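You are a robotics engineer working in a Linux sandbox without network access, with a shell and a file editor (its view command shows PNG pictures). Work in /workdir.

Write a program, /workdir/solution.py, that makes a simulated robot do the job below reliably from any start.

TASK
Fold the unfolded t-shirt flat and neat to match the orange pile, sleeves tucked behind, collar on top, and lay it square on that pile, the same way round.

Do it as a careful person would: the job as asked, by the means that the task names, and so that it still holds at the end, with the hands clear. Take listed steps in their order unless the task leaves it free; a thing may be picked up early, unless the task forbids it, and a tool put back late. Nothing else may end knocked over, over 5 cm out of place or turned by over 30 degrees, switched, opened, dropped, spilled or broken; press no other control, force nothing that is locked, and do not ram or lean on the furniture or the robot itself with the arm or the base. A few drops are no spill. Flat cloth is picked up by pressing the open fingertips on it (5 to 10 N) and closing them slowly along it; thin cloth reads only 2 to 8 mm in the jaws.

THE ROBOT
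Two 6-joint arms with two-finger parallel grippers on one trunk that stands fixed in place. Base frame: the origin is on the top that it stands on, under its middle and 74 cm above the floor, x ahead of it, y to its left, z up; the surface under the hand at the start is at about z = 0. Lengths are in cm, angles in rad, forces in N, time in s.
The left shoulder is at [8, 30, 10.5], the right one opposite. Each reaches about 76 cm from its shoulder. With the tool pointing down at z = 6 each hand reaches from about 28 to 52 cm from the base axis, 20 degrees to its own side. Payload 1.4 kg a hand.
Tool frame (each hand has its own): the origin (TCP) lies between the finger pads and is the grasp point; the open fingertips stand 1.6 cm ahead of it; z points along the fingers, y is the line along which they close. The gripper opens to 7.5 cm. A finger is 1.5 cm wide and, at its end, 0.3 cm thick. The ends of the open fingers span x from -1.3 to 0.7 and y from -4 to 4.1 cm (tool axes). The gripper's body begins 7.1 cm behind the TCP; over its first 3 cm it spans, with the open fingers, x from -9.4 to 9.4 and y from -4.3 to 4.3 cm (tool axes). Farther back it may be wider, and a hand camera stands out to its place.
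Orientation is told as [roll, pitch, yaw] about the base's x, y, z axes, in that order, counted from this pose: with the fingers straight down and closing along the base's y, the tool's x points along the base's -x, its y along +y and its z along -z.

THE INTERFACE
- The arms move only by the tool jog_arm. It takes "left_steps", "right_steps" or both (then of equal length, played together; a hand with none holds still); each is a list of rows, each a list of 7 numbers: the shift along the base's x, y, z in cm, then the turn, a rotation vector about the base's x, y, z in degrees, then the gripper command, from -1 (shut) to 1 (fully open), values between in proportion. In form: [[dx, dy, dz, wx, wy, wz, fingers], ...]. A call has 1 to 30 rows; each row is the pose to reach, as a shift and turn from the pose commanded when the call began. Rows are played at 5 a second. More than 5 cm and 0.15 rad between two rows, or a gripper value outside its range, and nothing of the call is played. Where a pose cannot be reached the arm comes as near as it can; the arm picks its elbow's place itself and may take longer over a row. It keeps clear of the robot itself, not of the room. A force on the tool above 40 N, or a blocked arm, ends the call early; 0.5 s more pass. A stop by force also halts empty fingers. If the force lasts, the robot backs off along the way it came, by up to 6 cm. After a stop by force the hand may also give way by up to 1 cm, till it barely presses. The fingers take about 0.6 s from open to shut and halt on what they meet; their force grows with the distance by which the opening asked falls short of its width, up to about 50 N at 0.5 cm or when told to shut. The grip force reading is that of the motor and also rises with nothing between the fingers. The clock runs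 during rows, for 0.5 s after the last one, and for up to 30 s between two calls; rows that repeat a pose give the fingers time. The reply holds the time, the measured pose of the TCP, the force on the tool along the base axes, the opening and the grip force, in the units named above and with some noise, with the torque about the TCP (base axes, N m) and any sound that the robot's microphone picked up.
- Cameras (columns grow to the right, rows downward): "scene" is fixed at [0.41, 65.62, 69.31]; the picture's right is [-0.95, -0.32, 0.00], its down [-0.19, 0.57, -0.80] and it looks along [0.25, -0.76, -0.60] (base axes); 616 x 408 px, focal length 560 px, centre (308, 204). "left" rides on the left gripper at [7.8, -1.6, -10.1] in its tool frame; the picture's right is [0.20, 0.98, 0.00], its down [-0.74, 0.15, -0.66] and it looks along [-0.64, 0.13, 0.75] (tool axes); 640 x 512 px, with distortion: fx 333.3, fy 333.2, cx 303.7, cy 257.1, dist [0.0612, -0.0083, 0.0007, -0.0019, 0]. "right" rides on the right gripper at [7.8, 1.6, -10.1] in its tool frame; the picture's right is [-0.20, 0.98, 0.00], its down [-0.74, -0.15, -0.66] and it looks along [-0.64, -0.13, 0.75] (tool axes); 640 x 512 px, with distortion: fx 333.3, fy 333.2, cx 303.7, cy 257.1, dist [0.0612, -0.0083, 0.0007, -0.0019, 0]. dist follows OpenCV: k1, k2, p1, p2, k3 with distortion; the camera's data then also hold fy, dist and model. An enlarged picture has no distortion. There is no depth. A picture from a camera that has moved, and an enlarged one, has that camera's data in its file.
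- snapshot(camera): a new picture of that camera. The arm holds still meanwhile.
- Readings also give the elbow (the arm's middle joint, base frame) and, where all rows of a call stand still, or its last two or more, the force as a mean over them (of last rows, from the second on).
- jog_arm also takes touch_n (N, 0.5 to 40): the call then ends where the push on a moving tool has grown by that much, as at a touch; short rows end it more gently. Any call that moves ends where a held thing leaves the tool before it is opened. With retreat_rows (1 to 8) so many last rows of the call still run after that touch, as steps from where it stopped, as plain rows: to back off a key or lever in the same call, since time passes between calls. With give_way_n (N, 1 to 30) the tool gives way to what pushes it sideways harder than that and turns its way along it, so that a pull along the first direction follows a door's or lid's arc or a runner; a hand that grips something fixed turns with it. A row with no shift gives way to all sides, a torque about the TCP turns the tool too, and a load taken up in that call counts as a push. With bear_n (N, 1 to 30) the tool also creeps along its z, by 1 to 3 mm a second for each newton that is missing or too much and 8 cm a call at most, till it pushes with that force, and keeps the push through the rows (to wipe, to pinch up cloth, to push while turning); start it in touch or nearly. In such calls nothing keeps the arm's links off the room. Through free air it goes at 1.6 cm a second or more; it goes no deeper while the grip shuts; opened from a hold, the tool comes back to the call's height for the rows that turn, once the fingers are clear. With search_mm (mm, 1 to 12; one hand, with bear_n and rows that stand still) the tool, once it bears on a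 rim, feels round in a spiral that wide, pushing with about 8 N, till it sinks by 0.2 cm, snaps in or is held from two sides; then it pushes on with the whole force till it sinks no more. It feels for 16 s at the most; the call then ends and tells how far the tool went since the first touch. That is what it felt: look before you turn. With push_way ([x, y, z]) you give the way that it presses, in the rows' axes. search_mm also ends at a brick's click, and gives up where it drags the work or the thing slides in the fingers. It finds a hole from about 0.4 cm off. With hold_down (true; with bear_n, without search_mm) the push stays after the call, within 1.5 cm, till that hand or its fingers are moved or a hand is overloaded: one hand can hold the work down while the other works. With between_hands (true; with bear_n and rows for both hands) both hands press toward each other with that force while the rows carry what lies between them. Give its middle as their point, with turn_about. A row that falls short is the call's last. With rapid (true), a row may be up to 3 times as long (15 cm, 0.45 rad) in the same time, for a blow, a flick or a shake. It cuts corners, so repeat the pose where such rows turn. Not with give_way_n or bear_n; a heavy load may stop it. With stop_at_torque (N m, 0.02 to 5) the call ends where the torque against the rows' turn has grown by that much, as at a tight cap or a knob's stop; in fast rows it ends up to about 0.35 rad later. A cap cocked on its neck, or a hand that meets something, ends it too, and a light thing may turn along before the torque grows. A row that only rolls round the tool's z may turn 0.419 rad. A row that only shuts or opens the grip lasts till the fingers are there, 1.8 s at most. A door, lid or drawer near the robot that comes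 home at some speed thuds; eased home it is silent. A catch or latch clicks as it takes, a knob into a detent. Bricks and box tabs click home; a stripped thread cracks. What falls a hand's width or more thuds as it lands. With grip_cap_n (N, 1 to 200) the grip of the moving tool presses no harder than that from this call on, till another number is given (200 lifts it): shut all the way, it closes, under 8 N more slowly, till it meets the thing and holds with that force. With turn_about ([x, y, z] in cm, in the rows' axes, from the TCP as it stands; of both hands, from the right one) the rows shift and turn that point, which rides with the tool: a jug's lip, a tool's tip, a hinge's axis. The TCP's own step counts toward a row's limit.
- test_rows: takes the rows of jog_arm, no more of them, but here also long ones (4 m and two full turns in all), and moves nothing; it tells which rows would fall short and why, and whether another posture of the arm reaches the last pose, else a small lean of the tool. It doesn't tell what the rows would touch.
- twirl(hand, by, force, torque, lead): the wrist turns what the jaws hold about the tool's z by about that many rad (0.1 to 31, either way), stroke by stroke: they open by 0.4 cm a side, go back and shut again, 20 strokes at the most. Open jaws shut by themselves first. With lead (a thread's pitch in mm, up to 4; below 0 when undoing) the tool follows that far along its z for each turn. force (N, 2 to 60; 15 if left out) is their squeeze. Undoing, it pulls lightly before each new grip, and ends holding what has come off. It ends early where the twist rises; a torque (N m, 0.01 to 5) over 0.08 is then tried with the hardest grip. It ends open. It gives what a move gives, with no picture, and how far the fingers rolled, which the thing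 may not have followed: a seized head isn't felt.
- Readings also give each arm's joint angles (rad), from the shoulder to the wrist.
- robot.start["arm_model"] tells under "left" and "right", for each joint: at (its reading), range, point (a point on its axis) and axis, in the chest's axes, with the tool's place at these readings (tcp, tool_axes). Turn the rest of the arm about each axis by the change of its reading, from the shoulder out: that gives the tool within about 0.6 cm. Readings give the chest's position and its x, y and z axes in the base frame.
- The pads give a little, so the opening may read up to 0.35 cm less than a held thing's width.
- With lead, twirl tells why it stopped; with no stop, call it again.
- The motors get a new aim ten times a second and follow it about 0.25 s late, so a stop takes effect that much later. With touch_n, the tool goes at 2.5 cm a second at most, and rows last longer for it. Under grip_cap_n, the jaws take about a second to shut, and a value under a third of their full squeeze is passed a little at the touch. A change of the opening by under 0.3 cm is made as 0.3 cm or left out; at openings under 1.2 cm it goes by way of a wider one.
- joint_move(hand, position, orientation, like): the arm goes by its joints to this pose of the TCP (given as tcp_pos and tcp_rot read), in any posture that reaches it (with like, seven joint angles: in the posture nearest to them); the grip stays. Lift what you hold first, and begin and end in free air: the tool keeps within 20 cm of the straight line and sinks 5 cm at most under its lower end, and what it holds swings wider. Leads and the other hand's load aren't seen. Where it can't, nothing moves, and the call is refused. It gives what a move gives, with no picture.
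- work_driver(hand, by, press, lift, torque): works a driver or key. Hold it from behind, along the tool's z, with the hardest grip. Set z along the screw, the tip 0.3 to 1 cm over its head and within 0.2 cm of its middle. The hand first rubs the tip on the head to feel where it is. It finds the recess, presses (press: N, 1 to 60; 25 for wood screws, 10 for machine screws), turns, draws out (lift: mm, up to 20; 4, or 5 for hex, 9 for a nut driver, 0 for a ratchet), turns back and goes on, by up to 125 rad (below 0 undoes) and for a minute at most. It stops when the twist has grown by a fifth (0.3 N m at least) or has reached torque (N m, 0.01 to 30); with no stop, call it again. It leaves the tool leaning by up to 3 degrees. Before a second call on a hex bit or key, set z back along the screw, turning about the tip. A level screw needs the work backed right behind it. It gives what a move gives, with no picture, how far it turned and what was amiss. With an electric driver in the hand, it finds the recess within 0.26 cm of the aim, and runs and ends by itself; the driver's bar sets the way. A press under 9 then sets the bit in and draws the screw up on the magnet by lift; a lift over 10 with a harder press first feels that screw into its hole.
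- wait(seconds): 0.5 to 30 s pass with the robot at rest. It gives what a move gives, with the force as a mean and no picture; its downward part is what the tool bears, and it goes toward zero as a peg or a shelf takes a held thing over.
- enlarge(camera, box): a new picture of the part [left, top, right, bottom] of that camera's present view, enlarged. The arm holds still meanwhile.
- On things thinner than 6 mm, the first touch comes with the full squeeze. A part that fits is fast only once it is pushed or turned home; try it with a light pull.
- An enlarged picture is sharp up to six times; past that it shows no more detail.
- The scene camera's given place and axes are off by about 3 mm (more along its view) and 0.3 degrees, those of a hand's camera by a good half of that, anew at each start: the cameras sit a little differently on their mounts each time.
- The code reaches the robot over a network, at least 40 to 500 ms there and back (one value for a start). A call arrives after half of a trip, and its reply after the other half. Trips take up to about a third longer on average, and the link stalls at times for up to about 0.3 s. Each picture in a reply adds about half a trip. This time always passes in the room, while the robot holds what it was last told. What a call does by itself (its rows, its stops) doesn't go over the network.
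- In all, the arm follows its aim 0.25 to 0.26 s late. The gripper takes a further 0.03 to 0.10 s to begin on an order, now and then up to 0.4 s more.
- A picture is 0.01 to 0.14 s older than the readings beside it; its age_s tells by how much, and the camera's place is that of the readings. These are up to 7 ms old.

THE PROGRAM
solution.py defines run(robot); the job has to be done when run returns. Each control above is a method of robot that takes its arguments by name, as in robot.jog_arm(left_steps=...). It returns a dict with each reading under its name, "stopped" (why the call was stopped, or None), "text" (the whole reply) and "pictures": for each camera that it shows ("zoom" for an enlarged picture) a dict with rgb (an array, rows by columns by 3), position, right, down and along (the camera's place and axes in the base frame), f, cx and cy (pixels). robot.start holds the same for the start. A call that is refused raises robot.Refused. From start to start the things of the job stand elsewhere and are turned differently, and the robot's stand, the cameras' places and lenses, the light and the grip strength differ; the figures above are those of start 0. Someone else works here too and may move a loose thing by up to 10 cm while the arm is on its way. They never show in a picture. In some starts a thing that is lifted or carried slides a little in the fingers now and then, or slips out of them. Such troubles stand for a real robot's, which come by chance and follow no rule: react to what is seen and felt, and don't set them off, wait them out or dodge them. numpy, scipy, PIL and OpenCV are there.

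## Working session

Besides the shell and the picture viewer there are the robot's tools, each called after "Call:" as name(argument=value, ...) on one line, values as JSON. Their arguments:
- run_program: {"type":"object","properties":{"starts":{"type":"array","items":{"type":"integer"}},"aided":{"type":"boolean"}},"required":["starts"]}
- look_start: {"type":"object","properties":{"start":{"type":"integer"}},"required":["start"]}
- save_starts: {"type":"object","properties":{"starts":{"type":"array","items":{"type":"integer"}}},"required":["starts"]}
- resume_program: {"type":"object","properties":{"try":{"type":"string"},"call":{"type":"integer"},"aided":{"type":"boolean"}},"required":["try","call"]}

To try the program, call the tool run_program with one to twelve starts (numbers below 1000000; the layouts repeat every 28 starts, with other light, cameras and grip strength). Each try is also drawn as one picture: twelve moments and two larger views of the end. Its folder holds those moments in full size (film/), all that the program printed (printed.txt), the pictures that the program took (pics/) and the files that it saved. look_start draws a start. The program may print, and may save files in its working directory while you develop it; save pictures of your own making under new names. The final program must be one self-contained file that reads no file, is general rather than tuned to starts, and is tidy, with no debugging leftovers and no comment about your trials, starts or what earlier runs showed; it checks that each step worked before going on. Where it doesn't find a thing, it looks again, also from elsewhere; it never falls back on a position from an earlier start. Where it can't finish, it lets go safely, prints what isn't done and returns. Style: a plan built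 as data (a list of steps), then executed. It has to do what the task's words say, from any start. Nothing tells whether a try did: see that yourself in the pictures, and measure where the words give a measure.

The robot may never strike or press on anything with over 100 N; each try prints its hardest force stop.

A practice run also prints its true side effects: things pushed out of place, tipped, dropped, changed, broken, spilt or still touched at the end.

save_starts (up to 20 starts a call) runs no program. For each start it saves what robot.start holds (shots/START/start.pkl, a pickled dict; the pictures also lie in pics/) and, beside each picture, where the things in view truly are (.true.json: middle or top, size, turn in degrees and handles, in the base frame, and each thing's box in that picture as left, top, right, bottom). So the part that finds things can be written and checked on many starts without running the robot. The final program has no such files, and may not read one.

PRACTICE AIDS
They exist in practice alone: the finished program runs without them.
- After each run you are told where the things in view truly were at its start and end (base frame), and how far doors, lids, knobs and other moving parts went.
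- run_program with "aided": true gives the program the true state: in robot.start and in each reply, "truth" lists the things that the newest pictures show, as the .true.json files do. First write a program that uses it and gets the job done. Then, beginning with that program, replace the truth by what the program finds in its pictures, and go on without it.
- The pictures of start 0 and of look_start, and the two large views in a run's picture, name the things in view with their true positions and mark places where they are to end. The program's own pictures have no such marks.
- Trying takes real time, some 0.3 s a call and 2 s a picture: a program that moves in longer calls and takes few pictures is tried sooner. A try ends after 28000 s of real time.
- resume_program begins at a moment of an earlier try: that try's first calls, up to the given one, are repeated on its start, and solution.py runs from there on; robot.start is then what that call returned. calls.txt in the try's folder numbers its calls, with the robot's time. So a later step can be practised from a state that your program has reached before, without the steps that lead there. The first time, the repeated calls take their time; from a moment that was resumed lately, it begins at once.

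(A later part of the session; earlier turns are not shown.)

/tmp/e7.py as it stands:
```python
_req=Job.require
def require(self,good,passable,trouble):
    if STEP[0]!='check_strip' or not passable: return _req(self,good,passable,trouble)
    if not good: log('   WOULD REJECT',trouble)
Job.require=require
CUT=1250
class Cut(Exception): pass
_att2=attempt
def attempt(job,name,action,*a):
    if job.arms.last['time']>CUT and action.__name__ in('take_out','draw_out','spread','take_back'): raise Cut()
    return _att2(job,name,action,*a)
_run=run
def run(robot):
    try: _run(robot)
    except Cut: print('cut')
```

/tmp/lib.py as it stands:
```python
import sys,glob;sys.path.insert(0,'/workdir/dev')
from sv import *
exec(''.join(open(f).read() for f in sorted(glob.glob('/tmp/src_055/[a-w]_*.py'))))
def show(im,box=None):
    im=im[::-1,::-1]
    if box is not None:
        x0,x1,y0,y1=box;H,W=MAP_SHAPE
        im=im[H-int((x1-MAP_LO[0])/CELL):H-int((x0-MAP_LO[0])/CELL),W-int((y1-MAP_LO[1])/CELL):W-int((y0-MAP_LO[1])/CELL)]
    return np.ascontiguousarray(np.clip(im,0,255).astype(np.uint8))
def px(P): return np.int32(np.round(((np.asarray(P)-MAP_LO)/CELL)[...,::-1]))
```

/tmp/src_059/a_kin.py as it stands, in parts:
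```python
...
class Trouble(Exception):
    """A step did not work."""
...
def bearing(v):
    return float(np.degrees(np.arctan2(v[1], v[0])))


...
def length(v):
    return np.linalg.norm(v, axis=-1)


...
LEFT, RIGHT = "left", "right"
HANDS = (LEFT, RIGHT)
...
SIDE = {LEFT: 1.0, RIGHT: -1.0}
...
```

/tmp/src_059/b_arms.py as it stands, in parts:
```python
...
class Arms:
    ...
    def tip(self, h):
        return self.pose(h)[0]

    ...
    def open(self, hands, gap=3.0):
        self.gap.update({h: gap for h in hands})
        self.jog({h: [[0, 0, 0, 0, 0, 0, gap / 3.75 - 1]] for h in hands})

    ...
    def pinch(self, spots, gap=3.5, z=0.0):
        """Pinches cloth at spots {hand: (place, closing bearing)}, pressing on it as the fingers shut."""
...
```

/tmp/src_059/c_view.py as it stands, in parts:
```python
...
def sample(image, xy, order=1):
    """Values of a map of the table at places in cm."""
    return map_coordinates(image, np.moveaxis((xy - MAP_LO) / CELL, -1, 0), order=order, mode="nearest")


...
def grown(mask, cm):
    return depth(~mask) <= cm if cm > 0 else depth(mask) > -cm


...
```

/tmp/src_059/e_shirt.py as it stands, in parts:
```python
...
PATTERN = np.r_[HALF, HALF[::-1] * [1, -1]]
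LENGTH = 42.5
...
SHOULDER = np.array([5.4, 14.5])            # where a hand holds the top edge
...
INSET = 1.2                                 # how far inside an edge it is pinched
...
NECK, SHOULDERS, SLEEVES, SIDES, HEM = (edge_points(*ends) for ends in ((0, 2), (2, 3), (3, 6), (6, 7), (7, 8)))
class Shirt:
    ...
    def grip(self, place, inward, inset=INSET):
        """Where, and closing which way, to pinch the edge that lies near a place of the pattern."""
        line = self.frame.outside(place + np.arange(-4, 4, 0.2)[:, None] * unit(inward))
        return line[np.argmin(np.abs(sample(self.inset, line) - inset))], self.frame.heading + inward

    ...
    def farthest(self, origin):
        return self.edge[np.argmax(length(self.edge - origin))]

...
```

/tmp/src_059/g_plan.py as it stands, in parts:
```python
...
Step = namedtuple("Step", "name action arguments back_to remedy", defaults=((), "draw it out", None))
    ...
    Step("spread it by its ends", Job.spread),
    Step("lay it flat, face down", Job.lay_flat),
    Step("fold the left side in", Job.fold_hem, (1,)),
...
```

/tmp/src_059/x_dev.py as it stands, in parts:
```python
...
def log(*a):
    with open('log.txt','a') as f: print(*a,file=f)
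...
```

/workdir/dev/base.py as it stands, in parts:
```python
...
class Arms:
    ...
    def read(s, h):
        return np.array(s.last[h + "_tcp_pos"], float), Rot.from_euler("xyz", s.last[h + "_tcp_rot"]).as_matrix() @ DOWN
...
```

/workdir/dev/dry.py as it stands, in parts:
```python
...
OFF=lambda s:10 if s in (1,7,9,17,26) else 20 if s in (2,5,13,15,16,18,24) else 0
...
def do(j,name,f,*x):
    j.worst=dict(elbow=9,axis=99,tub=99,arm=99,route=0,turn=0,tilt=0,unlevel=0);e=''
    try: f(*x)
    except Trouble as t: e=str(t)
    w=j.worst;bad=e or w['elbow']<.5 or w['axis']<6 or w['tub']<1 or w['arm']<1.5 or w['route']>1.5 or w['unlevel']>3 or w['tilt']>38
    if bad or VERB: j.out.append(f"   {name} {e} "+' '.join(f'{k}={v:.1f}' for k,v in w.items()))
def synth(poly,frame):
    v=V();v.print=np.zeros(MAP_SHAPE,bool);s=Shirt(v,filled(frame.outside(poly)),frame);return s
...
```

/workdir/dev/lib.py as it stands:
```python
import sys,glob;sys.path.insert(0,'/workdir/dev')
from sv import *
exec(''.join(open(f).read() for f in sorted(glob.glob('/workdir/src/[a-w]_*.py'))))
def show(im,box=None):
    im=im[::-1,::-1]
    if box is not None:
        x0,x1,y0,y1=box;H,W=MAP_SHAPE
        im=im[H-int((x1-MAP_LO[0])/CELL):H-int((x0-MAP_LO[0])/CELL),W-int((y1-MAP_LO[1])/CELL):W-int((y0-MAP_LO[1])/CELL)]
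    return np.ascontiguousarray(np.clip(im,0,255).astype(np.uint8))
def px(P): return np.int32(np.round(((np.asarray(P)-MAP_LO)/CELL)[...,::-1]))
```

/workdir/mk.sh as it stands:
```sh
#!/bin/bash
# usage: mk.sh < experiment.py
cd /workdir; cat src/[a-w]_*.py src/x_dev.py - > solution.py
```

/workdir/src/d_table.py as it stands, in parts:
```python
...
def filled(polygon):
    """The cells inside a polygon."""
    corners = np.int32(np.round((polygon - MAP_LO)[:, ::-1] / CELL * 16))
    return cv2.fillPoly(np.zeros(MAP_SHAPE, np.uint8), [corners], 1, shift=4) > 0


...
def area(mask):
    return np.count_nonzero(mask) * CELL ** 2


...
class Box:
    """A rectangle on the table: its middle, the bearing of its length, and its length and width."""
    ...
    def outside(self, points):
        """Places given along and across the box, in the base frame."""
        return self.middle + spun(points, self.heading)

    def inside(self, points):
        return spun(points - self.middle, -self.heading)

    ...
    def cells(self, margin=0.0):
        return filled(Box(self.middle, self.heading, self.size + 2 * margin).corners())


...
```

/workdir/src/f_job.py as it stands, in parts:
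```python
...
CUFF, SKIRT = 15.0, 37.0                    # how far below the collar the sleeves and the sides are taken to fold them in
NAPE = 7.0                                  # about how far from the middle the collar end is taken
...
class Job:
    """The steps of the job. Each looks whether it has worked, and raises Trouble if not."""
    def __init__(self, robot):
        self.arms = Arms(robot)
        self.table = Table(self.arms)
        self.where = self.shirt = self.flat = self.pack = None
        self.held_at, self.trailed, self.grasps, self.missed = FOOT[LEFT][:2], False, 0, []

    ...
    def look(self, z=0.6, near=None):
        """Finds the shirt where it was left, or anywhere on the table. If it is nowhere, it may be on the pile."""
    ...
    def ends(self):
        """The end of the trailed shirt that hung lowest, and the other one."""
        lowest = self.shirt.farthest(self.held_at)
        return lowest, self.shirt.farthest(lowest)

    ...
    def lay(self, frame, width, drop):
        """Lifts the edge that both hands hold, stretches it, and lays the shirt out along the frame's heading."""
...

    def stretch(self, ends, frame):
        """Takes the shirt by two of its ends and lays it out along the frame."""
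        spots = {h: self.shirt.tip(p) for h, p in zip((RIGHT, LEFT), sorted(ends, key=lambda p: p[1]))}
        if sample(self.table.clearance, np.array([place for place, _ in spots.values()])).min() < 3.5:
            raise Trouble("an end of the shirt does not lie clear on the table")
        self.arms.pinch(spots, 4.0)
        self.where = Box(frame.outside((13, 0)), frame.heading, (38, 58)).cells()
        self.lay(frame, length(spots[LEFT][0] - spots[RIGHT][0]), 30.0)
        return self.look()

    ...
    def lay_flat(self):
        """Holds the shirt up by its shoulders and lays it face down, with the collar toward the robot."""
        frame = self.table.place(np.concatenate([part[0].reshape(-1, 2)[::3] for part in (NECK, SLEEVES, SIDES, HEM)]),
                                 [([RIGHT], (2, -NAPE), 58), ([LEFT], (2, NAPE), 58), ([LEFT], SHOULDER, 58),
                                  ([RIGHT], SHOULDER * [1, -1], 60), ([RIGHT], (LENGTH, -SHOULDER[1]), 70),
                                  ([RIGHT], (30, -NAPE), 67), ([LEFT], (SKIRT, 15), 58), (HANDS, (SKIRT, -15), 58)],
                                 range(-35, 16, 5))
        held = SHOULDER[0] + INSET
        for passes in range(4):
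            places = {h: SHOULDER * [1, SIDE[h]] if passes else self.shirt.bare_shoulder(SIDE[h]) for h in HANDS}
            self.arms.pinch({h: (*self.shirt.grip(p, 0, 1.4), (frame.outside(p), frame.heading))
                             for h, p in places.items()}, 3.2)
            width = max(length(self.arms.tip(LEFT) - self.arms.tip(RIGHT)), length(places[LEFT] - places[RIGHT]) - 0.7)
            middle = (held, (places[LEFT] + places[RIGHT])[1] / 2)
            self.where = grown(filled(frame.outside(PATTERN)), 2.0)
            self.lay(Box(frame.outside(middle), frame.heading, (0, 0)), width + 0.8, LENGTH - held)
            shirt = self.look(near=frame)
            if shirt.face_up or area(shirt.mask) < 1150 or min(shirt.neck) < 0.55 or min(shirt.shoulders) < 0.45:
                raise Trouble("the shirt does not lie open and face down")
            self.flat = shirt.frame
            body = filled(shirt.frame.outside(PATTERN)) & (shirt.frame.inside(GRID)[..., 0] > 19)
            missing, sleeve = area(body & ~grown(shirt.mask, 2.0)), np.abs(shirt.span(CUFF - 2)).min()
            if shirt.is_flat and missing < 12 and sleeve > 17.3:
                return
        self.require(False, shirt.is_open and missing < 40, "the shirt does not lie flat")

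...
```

View /tmp/m.png

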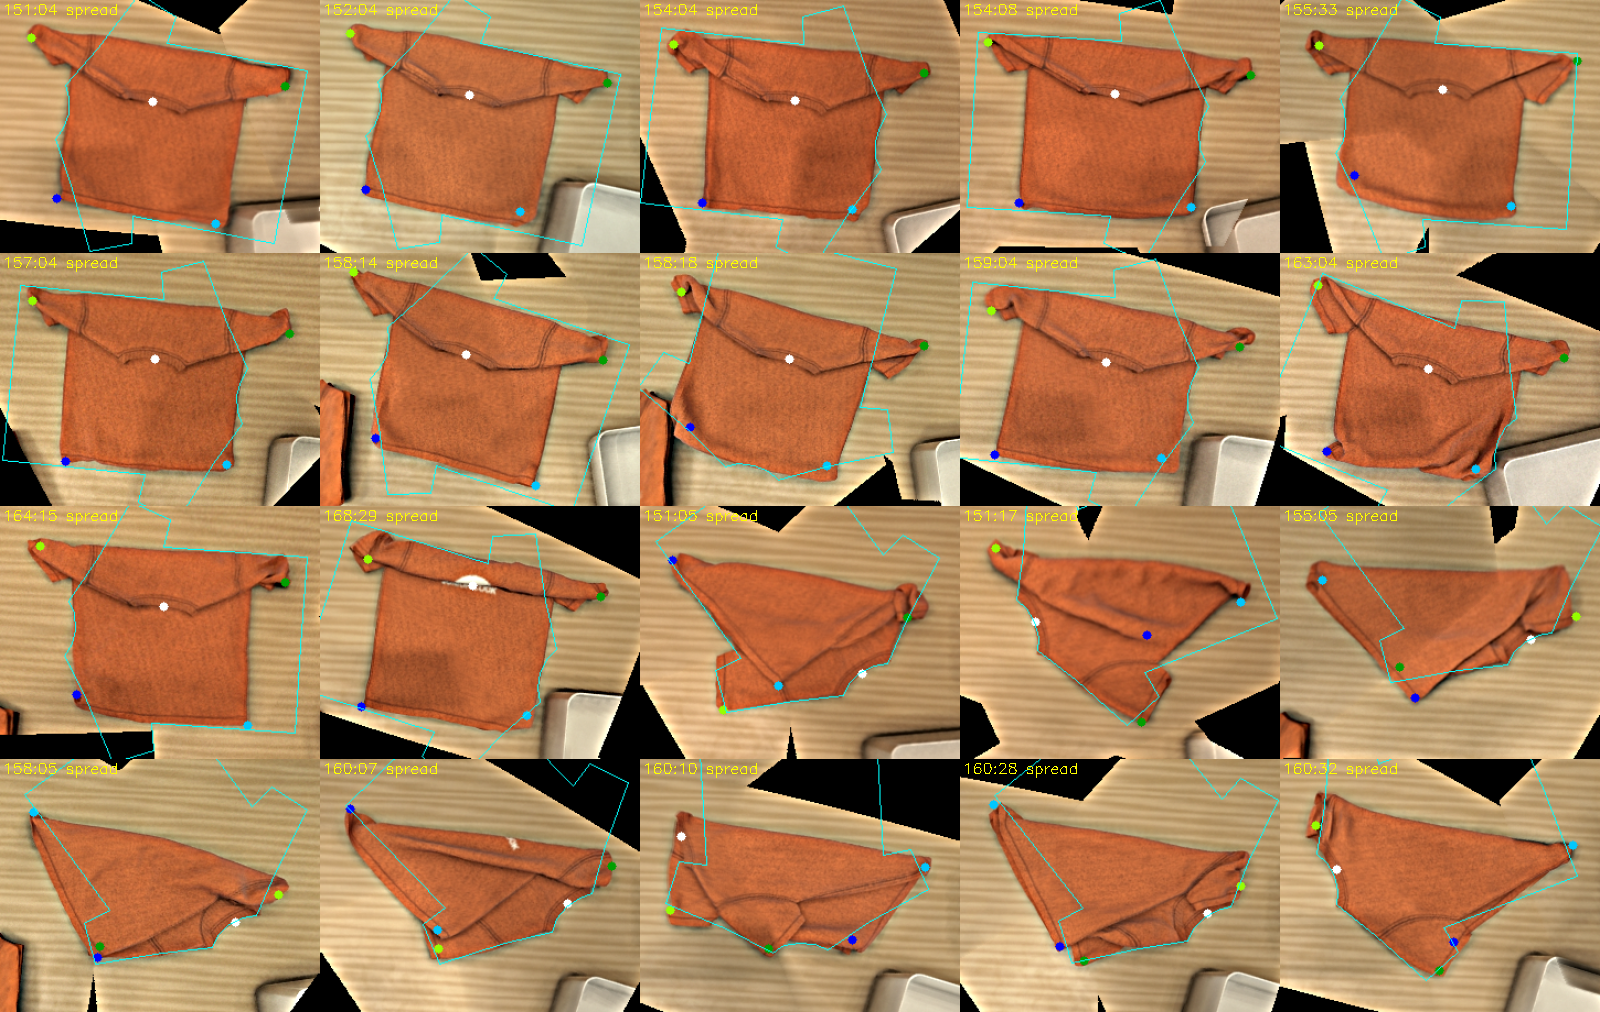

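```bash
cd /workdir && cat dev/dry.py; cat dev/fake.py | head -50; cat dev/kv.py | head -20
```

```text
# planning dry run on all layouts with an ideal shirt
import sys;sys.path.insert(0,'/workdir/dev')
from lib import *
from layouts import things
import time
OFF=lambda s:10 if s in (1,7,9,17,26) else 20 if s in (2,5,13,15,16,18,24) else 0
PILE={3:(22.1,62.1),6:(18.4,72.7),8:(17.7,74.2),9:(18.6,53.1),11:(18.7,74),12:(17.8,69.3),14:(17.5,70),15:(19.1,52.3),16:(26.4,42.1),18:(26.3,40.8),19:(17.8,72.4),24:(18.6,54.5),5:(26.3,40.1),7:(21.9,50.7),17:(21.8,50.8)}
class Rb:
    class Refused(Exception):pass
    start={'time':0}
class V: pass
def make(s,seed=0):
    rng=np.random.default_rng(seed+s);o=OFF(s);T=things(s)
    j=Job(Rb());a=j.arms;a.q={h:np.array([0,.435,1.265,1.447,0,0]) for h in HANDS};a.joints=lambda h:a.q[h]
    for h in HANDS: a.arm[h].error=rng.standard_normal(ERRORS)@arm_error_spread(a.arm[h])*0.7
    tubs=[Box(t['centre'][:2],t['yaw'],t['size'][:2]) for k,t in T.items() if 'laundry' in k]+[Box((43.3,-24.5-o),-90,(28,16.6)),Box((43.3,87.5-o),-90,(22,16.6))]
    j.tubs=tubs;j.table.pile=Box(PILE.get(s,(22,62-o)),rng.uniform(-15,20),(21.2,18))
    top=filled(np.array([(-7,-40-o),(73.5,-40-o),(73.5,100),(-7,100)],float))
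    for y in (30,-30): top&=length(GRID-(3,y))>11
    above=top.copy()
    for t in tubs: above&=~t.cells()
    j.table.map_room(above&~j.table.pile.cells(1),above)
    j.out=[];j.step=''
    def play(paths,speed,hold=0,**k):
        ways={h:np.vstack([a.q[h],Q]) for h,Q in paths.items()};n=len(next(iter(ways.values())))
        for t in np.linspace(0,n-1,6*(n-1)+1):
            for h,Q in ways.items(): a.q[h]=np.array([np.interp(t,np.arange(n),q) for q in Q.T])
            B={h:a.balls(h) for h in HANDS}
            for h in ways:
                b=B[h][1:];d=min((np.hypot(length(np.maximum(np.abs(t.inside(b[:,:2]))-t.size/2,0)),np.maximum(b[:,2]-7,0))-RADII[1:]).min() for t in tubs)
                j.worst['tub']=min(j.worst['tub'],d);j.worst['elbow']=min(j.worst['elbow'],a.q[h][2]);j.worst['axis']=min(j.worst['axis'],length(B[h][9,:2]-FOOT[h][:2]))
            j.worst['arm']=min(j.worst['arm'],(length(B[LEFT][:,None]-B[RIGHT])-RADII[:,None]-RADII).min())
        return True
    a.play=play;a.jog=lambda *x,**k:None;a.holds=lambda h:a.gap[h]==0
    r=a.route
    def route(keys,start=None,stiff=FIRM):
        p,w=r(keys,start,stiff);j.worst['route']=max(j.worst['route'],w)
        for h in p:
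            R=a.arm[h].pose(p[h][-1])[1];j.worst['turn']=max(j.worst['turn'],np.degrees(np.arccos(min(1,R[:,2]@keys[-1][h][1][:,2]))))
        return p,w
    a.route=route
    hv=a.hover
    def hover(P,*x):
        for h,q in P.items():
            R=a.arm[h].pose(q)[1];j.worst['tilt']=max(j.worst['tilt'],np.degrees(np.arccos(-R[2,2])));j.worst['unlevel']=max(j.worst['unlevel'],abs(np.degrees(np.arcsin(R[2,1]))))
        hv(P,*x)
    a.hover=hover
    return j
def do(j,name,f,*x):
    j.worst=dict(elbow=9,axis=99,tub=99,arm=99,route=0,turn=0,tilt=0,unlevel=0);e=''
    try: f(*x)
    except Trouble as t: e=str(t)
    w=j.worst;bad=e or w['elbow']<.5 or w['axis']<6 or w['tub']<1 or w['arm']<1.5 or w['route']>1.5 or w['unlevel']>3 or w['tilt']>38
    if bad or VERB: j.out.append(f"   {name} {e} "+' '.join(f'{k}={v:.1f}' for k,v in w.items()))
def synth(poly,frame):
    v=V();v.print=np.zeros(MAP_SHAPE,bool);s=Shirt(v,filled(frame.outside(poly)),frame);return s
def run1(s):
    j=make(s);a=j.arms;F=[];pl=j.table.place
    def place(*x): F.append(pl(*x));return F[-1]
    j.table.place=place
    rng=np.random.default_rng(s)
    j.worst=dict(elbow=9,axis=99,tub=99,arm=99,route=0,turn=0,tilt=0,unlevel=0)
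    a.park(RIGHT);a.go(LEFT,at(j.tubs[0].middle,18),90)
    do(j,'trail',j.trail,40.0);line=F[-1]
    for k in (0,52): do(j,f'pinch{k}',lambda:(a.pinch({LEFT:(line.outside((k,0)),line.heading)},4.0),j.trail()))
    class S: pass
    j.shirt=S();j.ends=lambda:list(line.outside([(0,0),(49,0)]));j.shirt.tip=lambda p:(p,bearing(line.outside((25,0))-p))
    def look(z=0,near=None):
        q=S();q.is_open=True;q.face_up=False;q.mask=np.zeros(MAP_SHAPE,bool);q.mask[:,:60]=True;return q
    j.look=look;j.shirt.face_up=False
    do(j,'spread',j.spread);sp=F[-1]
    # open shirt after the spread: collar away from held line
    fr=Box(sp.outside((14,12)),sp.heading-50+180+100,(0,0));fr=Box(*GEO(sp),(0,0))
    j.shirt=synth(PATTERN,fr)
    def look(z=0,near=None):
        j.shirt=synth(PATTERN,Box(F[-1].middle+rng.normal(0,.7,2),F[-1].heading+rng.normal(0,2),(0,0)));return j.shirt
    j.look=look;do(j,'lay_flat',j.lay_flat);fl=F[-1];f0=j.shirt.frame;j.flat=f0
    lim=[30,30]
    def shape(i,sleeve):
        def look(z=0,near=None):
            P=PATTERN.copy();sd=np.sign(P[:,1]);side=(1,-1)[i]
            m=(sd==side)&((P[:,0]>30)|sleeve)|((sd==1)&(i==1));P[m,1]=np.clip(P[m,1],-8.7,8.7)
            j.shirt=synth(P,f0);j.shirt.frame=f0;return j.shirt
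        return look
    for i,side in enumerate((1,-1)):
        j.look=shape(i,False);do(j,f'hem{side}',j.flip,side,SKIRT,14.6,0,.8,1.8)
        j.look=shape(i,True);do(j,f'sleeve{side}',j.fold_sleeve,side,i==1)
    j.hem_ahead=lambda s:None
    do(j,'half',j.fold_in_half)
    if j.pack: do(j,'stack',j.stack)
    pile=j.table.pile
    j.held_at=pile.middle;j.table.find_pile=lambda:None;do(j,'back',j.take_back)
    f=lambda b:f'{b.middle.round().tolist()} {b.heading}'
    cl=sample(j.table.clearance,fl.outside(PATTERN)).min()
    print(s,OFF(s),'line',f(line),'spread',f(sp),'flat',f(fl),f"cl {cl:.1f} at {PATTERN[np.argmin(sample(j.table.clearance,fl.outside(PATTERN)))]}");print(*j.out,sep='\n',end='\n' if j.out else '',flush=True)
KIND=[0]
GEO=lambda sp:(sp.outside((19,-14)),sp.heading+130) if KIND[0]==0 else (sp.outside((23,14)),sp.heading-147)
VERB=False
if __name__=='__main__':
    for s in map(int,sys.argv[1:]): KIND[0]=s%2;run1(s)
# kinematic stand-in for dry runs
import sys,numpy as np,os,pickle
sys.path.insert(0,'/workdir');os.makedirs('/tmp/fake',exist_ok=True);os.chdir('/tmp/fake');open('log.txt','w').close()
import solution as S
from solution import *
class Fake:
    class Refused(Exception):pass
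    def __init__(s,q=None):
        s.t=0;s.arm={h:Arm(h) for h in HANDS};s.q=q or {h:np.array([0,.435,1.265,1.447,0,0]) for h in HANDS};s.q={LEFT:np.array([.9,.3,1,1.3,0,0]),RIGHT:np.array([.3,.2,1,1.3,0,0])};s.g={h:7.5 for h in HANDS}
        s.pics=pickle.load(open('/workdir/shots/0/start.pkl','rb'))['pictures'];s.start=s.r()
    def r(s):
        d={'time':round(s.t,1),'stopped':None,'text':'time','pictures':dict(s.pics,zoom=s.pics['scene'])}
        for h,q in s.q.items():
            tip,R=s.arm[h].read_pose(q);S_=SIDE[h]
            d.update({h+'_tcp_pos':tip-1.6*R[:,2],h+'_joint angles':[-S_*q[0],q[1],0,q[2],q[3],S_*q[4]+np.pi/2,S_*q[5]],h+'_finger_gap':max(.3,s.g[h]),h+'_force':0,h+'_grip_force':0})
        return d
    def jog_arm(s,**k):
        for h in HANDS:
            if h+'_steps' in k:
                n=len(k[h+'_steps']);assert n<=30
                tip,R=s.arm[h].read_pose(s.q[h]);p=tip-1.6*R[:,2]
                for r in np.array(k[h+'_steps']):
                    Rw=Rot.from_rotvec(r[3:6],degrees=True).as_matrix()@R;tw=p+r[:3]+1.6*Rw[:,2]
                    def f(q):
                        t,RR=s.arm[h].read_pose(q);return np.r_[t-tw,20*Rot.from_matrix(RR@Rw.T).as_rotvec()]
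                    o=least_squares(f,np.clip(s.q[h],Q_LO+1e-4,Q_HI-1e-4),bounds=(Q_LO,Q_HI),xtol=1e-4,ftol=1e-4);s.q[h]=o.x
                    if o.cost>.1: log('   FAKE short',o.cost)
                s.g[h]=(r[6]+1)*3.75
        s.t+=n*.2+.5
        return s.r()
    def wait(s,**k):return s.r()
    snapshot=enlarge=wait
if __name__=='__main__':
    import time;t=time.time()
    try: run(Fake())
    finally: print(open('log.txt').read(),time.time()-t)
# sheet of kept views: kv.py run [cols] [width] [filter]
import sys;sys.path.insert(0,'/workdir/dev')
from lib import *
def load(f):
    d=pickle.load(open(f,'rb'));d['rgb']=cv2.imdecode(d['rgb'],1)
    for k in ('mask','print'): d[k]=np.unpackbits(d[k])[:MAP_SHAPE[0]*MAP_SHAPE[1]].reshape(MAP_SHAPE)>0
    d['name']=f.split('/')[-2].replace('_start','/')+':'+f[-6:-4];return d
def draw(d,marks=True,box=None):
    im=d['rgb'].copy();t=d['truth'].get('orange t-shirt')
    if marks and t:
        for k,c in enumerate(t['own_corners']): cv2.circle(im,tuple(px(c[:2])),4,[(0,0,255),(0,200,255),(0,160,0),(150,255,0)][k],-1)
        cv2.circle(im,tuple(px(t['neck'][:2])),4,(255,255,255),-1)
    for P,c in d.get('lines',[]): cv2.polylines(im,[px(P)],False,c)
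    if box is None:
        m=(GRID[d['mask']].min(0)+GRID[d['mask']].max(0))/2;x=np.clip(m[0],19,47);box=(x-26.5,x+26.5,m[1]-31,m[1]+31)
    return show(im,box)
if __name__=='__main__':
    F=sorted(f for r in sys.argv[1].split(',') for f in glob.glob(f'/workdir/runs/{r}*/view*.pkl'));D=[load(f) for f in F]
    if len(sys.argv)>4: D=[d for d in D if any(k in d['tag'] for k in sys.argv[4].split(','))]
    sheet([draw(d) for d in D],int(sys.argv[2]),int(sys.argv[3]),labels=[d['name'][4:]+' '+d['tag'] for d in D])
```

```bash
cd /workdir && cat > /tmp/g2.py <<'EOF'
import glob,re,sys
rows=[]
for run in sys.argv[1:]:
  for r in sorted(glob.glob(f'/workdir/runs/{run}_start*')):
    L=open(r+'/log.txt').read().split('\n');n=0;step=None;last=None
    for i,l in enumerate(L):
        m=re.match(r'STEP (\w+)',l)
        if m:
            if step=='lay_flat' and n: rows.append((last,n,m[1].startswith('fold')))
            step=m[1];n=0
        m=re.match(r'\s+KEEP (\d+) (\w+)',l)
        if m and L[i+1].strip().startswith('fit'):
            if m[2]=='lay_flat': n+=1
            elif m[2]=='spread': last=int(L[i+1].split()[-1])
print(' '.join(f"{a}{'+' if ok else '-'}{n if n>1 else ''}" for a,n,ok in sorted(rows)))
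EOF
python /tmp/g2.py 055 056 057 058 059
```

```text
669- 686- 698- 751-4 752+2 753-2 755- 781- 799- 800-4 806- 806- 812- 820- 823+ 827+ 836- 836- 837- 840- 841-3 851-2 851-3 854- 859+2 863- 863+ 863+ 866+ 868- 875+ 883+3 885+ 887- 894+ 901- 902+2 905+3 917+ 921+ 927+2 929+ 935+ 938+ 939+3 940+ 947+ 948+ 949+ 956+ 956+ 972+2 976+ 977+ 981+ 982+ 988+ 1005+ 1006+ 1008+2 1011+ 1011+ 1012+ 1018+ 1021+ 1021+ 1026+ 1035+ 1048+2 1056+ 1058+ 1080+ 1086+ 1089+ 1092+ 1092+ 1096+ 1103+ 1108+ 1108+ 1113+ 1115+ 1128+ 1132+ 1139+ 1160+ 1183+
```

```bash
cd /workdir && python - <<'EOF'
s=open('src/f_job.py').read()
a=s.index("    def stretch(self, ends, frame):");b=s.index("        held = SHOULDER[0] + INSET\n")
new='''    def stretch(self, ends):
        """Takes the shirt by two of its ends, and lays it down so that what hangs from them points to the robot."""
        frame = self.table.place([(0, -27), (0, 0), (0, 27), (15, -18), (15, 18), (29, -12), (29, 0), (29, 12)],
                                 [([RIGHT], (1, 24), 56), ([LEFT], (1, 24), 60), ([LEFT], (1, -24), 56),
                                  ([LEFT], (29, -11), 56), ([RIGHT], (29, 11), 56)], range(165, 196, 5))
        spots = {h: self.shirt.tip(p) for h, p in zip((RIGHT, LEFT), sorted(ends, key=lambda p: p[1]))}
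        if sample(self.table.clearance, np.array([place for place, _ in spots.values()])).min() < 3.5:
            raise Trouble("an end of the shirt does not lie clear on the table")
        self.arms.pinch(spots, 4.0)
        self.where = Box(frame.outside((13, 0)), frame.heading, (38, 58)).cells()
        self.lay(frame, length(spots[LEFT][0] - spots[RIGHT][0]), 30.0)
        shirt, self.hem = self.look(), None
        if shirt.is_open:
            return
        if area(shirt.mask & Box(frame.outside((21, 0)), frame.heading, (2, 60)).cells()) < 2 * 29.5:
            self.held_at = frame.outside((-100, 60 if area(shirt.view.print & shirt.mask) > 4 else -60))
            raise Trouble("the shirt did not fall open")
        left, right = (shirt.farthest(frame.outside((-70, 70 * SIDE[h]))) for h in HANDS)
        self.hem = Box((left + right) / 2, bearing(left - right) - 90, (0, length(left - right)))

    def spread(self):
        """Lays the shirt down by its ends. That frees its collar end or, if both ends are sleeves, its hem."""
        self.stretch(self.ends())
        if not self.hem and self.shirt.face_up:
            raise Trouble("the shirt lies face up")

    def hang_by_sleeves(self):
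        """A shirt that covers little of the table has its hem lying on its shoulders, and that has to fall away."""
        shirt = self.shirt
        if not self.hem and area(shirt.mask) < 872:
            top = shirt.edge[shirt.frame.inside(shirt.edge)[:, 0] < 17]
            self.stretch(top[np.argsort(shirt.frame.inside(top) @ [-0.3, 1])[-1]], )

'''
new=new[:new.index("            top = shirt.edge[")]+'''            along, across = shirt.frame.inside(shirt.edge).T
            self.stretch([shirt.edge[np.argmax(side * across - 0.4 * np.abs(along - 10) - 50 * (along > 20))] for side in (1, -1)])
            if not self.hem:
                raise Trouble("the hem did not fall free")

    def flat_place(self):
        """Where the flat shirt lies clear of things, and the hands reach all the places at which they fold it."""
        return self.table.place(np.concatenate([part[0].reshape(-1, 2)[::3] for part in (NECK, SLEEVES, SIDES, HEM)]),
                                [([RIGHT], (2, -NAPE), 58), ([LEFT], (2, NAPE), 58), ([LEFT], SHOULDER, 58),
                                 ([RIGHT], SHOULDER * [1, -1], 60), ([RIGHT], (LENGTH, -SHOULDER[1]), 70),
                                 ([RIGHT], (30, -NAPE), 67), ([LEFT], (SKIRT, 15), 58), (HANDS, (SKIRT, -15), 58)],
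                                range(-35, 16, 5))

    def turn_over(self):
        """If the hem lies free, holds the shirt up by it and lays it down with the collar toward the robot."""
        if not self.hem:
            return
        hem, frame, spots = self.hem, self.flat_place(), {}
        self.shirt.frame = hem
        for h in HANDS:
            places = np.outer(hem.size[1] / 2 - np.arange(1.5, 5.6, 0.5), (0, SIDE[h]))
            place = places[np.argmax(np.minimum(sample(self.table.clearance, hem.outside(places)), 5.0))]
            spots[h] = (*self.shirt.grip(place, 0, 1.4), (frame.outside(place + (LENGTH, 0)), frame.heading))
        self.arms.pinch(spots, 3.2)
        self.where = grown(filled(frame.outside(PATTERN)), 2.0)
        self.lay(Box(frame.outside((LENGTH - 3, 0)), frame.heading + 180, (0, 0)),
                 length(spots[LEFT][0] - spots[RIGHT][0]) + 0.5, LENGTH - 2)
        shirt = self.look(near=frame)
        if shirt.face_up or not shirt.is_open:
            raise Trouble("the shirt does not lie open and face down")

    def lay_flat(self):
        """Holds the shirt up by its shoulders and lays it face down, with the collar toward the robot."""
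        frame = self.flat_place()
'''
s=s[:a]+new+s[b:]
s=s.replace("self.where = self.shirt = self.flat = self.pack = None","self.where = self.shirt = self.hem = self.flat = self.pack = None")
open('src/f_job.py','w').write(s)
s=open('src/g_plan.py').read()
s=s.replace('''    Step("lay it flat, face down"''','''    Step("shake the hem off the shoulders", Job.hang_by_sleeves),
    Step("turn it over by the hem", Job.turn_over),
    Step("lay it flat, face down"''')
open('src/g_plan.py','w').write(s)
s=open('dev/dry.py').read()
s=s.replace("""    do(j,'spread',j.spread);sp=F[-1]
""","""    do(j,'spread',j.spread);sp=F[-1]
    TP=np.array([(0,-24),(8,-22),(8,-16),(31,-16),(31,16),(8,16),(8,22),(0,24)],float);lk=j.look
    j.shirt=synth(TP,sp);l,r=(j.shirt.farthest(sp.outside((-70,70*SIDE[h]))) for h in HANDS);j.hem=Box((l+r)/2,bearing(l-r)-90,(0,length(l-r)))
    j.out.append(f"   hem clear {sample(j.table.clearance,np.array([l,r])).round(1)}")
    do(j,'turn_over',j.turn_over)
    if ONLY: print(s,OFF(s),sp.middle.round(),sp.heading,F[-1].middle.round(),F[-1].heading,*j.out);return
""").replace("VERB=False","VERB=False;ONLY=os.environ.get('ONLY')").replace("import time","import time,os")
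open('dev/dry.py','w').write(s)
EOF
echo "" | ./mk.sh; (ONLY=1 python dev/dry.py 0 1 2 3 4 5 6 7 8 9 10 11 12 13 > /tmp/o1 2>&1 &  ONLY=1 python dev/dry.py 14 15 16 17 18 19 20 21 22 23 24 25 26 27 > /tmp/o2 2>&1; wait); cat /tmp/o1 /tmp/o2
```

```text
0 0 [52. 26.] 170 [22. 33.] -10    hem clear [5.  1.4]
1 10 [55. 20.] 175 [22. 32.] -35    hem clear [3.7 3.7]
2 20 [51.  8.] 165 [19. 18.] -35    hem clear [ 0.4 11. ]    turn_over  elbow=0.7 axis=3.5 tub=5.6 arm=3.3 route=0.0 turn=80.7 tilt=0.4 unlevel=0.1
3 0 [50. 27.] 170 [21. 34.] -15    hem clear [3.3 3.6]
4 0 [51. 27.] 170 [20. 35.] -15    hem clear [4.  4.7]
5 20 [51.  8.] 165 [21. 20.] -35    hem clear [-1.8  8.1]    turn_over  elbow=0.7 axis=4.8 tub=4.4 arm=3.0 route=0.0 turn=84.3 tilt=1.6 unlevel=0.1
6 0 [50. 26.] 170 [22. 32.] -10    hem clear [14.4  5.4]
7 10 [54. 16.] 170 [22. 27.] -35    hem clear [2.  8.4]
8 0 [50. 26.] 170 [21. 33.] -10    hem clear [14.7  2.8]
9 10 [55. 20.] 175 [21. 31.] -30    hem clear [5.8 5.4]
10 0 [50. 26.] 170 [23. 33.] -15    hem clear [4.8 3.9]
11 0 [50. 26.] 170 [22. 30.] -10    hem clear [14.7  6.4]
12 0 [50. 27.] 170 [20. 35.] -15    hem clear [9.7 5.3]
13 20 [50.  8.] 165 [19. 17.] -35    hem clear [-0.4 13.6]    turn_over  elbow=0.7 axis=3.8 tub=6.4 arm=3.6 route=0.0 turn=79.0 tilt=1.4 unlevel=0.1
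14 0 [50. 26.] 170 [23. 29.] -10    hem clear [13.3  8.8]
15 20 [55. 20.] 175 [21. 28.] -35    hem clear [ 3.4 19.4]
16 20 [52.  9.] 165 [21. 22.] -35    hem clear [-0.6  7.6]    turn_over  elbow=0.7 axis=5.2 tub=4.5 arm=3.1 route=0.0 turn=86.8 tilt=2.3 unlevel=0.1
17 10 [55. 20.] 175 [22. 30.] -35    hem clear [2.8 5.8]
18 20 [51.  7.] 165 [19. 18.] -35    hem clear [-0.6 11.2]    turn_over  elbow=0.8 axis=3.1 tub=6.0 arm=3.1 route=0.0 turn=81.7 tilt=3.2 unlevel=0.1
19 0 [53. 23.] 170 [20. 35.] -15    hem clear [15.3  1.2]
20 0 [50. 26.] 170 [20. 34.] -15    hem clear [4.6 4.1]
21 0 [54. 22.] 175 [20. 33.] -15    hem clear [11.  1.]
22 0 [50. 26.] 170 [20. 34.] -15    hem clear [4.6 4.7]
23 0 [50. 26.] 170 [21. 33.] -10    hem clear [4.4 3.2]
24 20 [55. 20.] 175 [21. 30.] -30    hem clear [ 6.8 17.8]
25 0 [54. 22.] 175 [23. 29.] -10    hem clear [11.5  1.9]
26 10 [55. 20.] 175 [21. 29.] -30    hem clear [ 3.7 10.8]
27 0 [54. 22.] 175 [23. 29.] -10    hem clear [11.5  2.3]
```

```bash
cd /workdir && sed -i "s/^CUT=.*/CUT=450/; s/in('take_out','draw_out','spread','take_back')/in('take_out','draw_out','take_back')/" /tmp/e7.py && ./mk.sh < /tmp/e7.py && rm -rf /tmp/src_065 && cp -r src /tmp/src_065
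```

```text
(no output)
```

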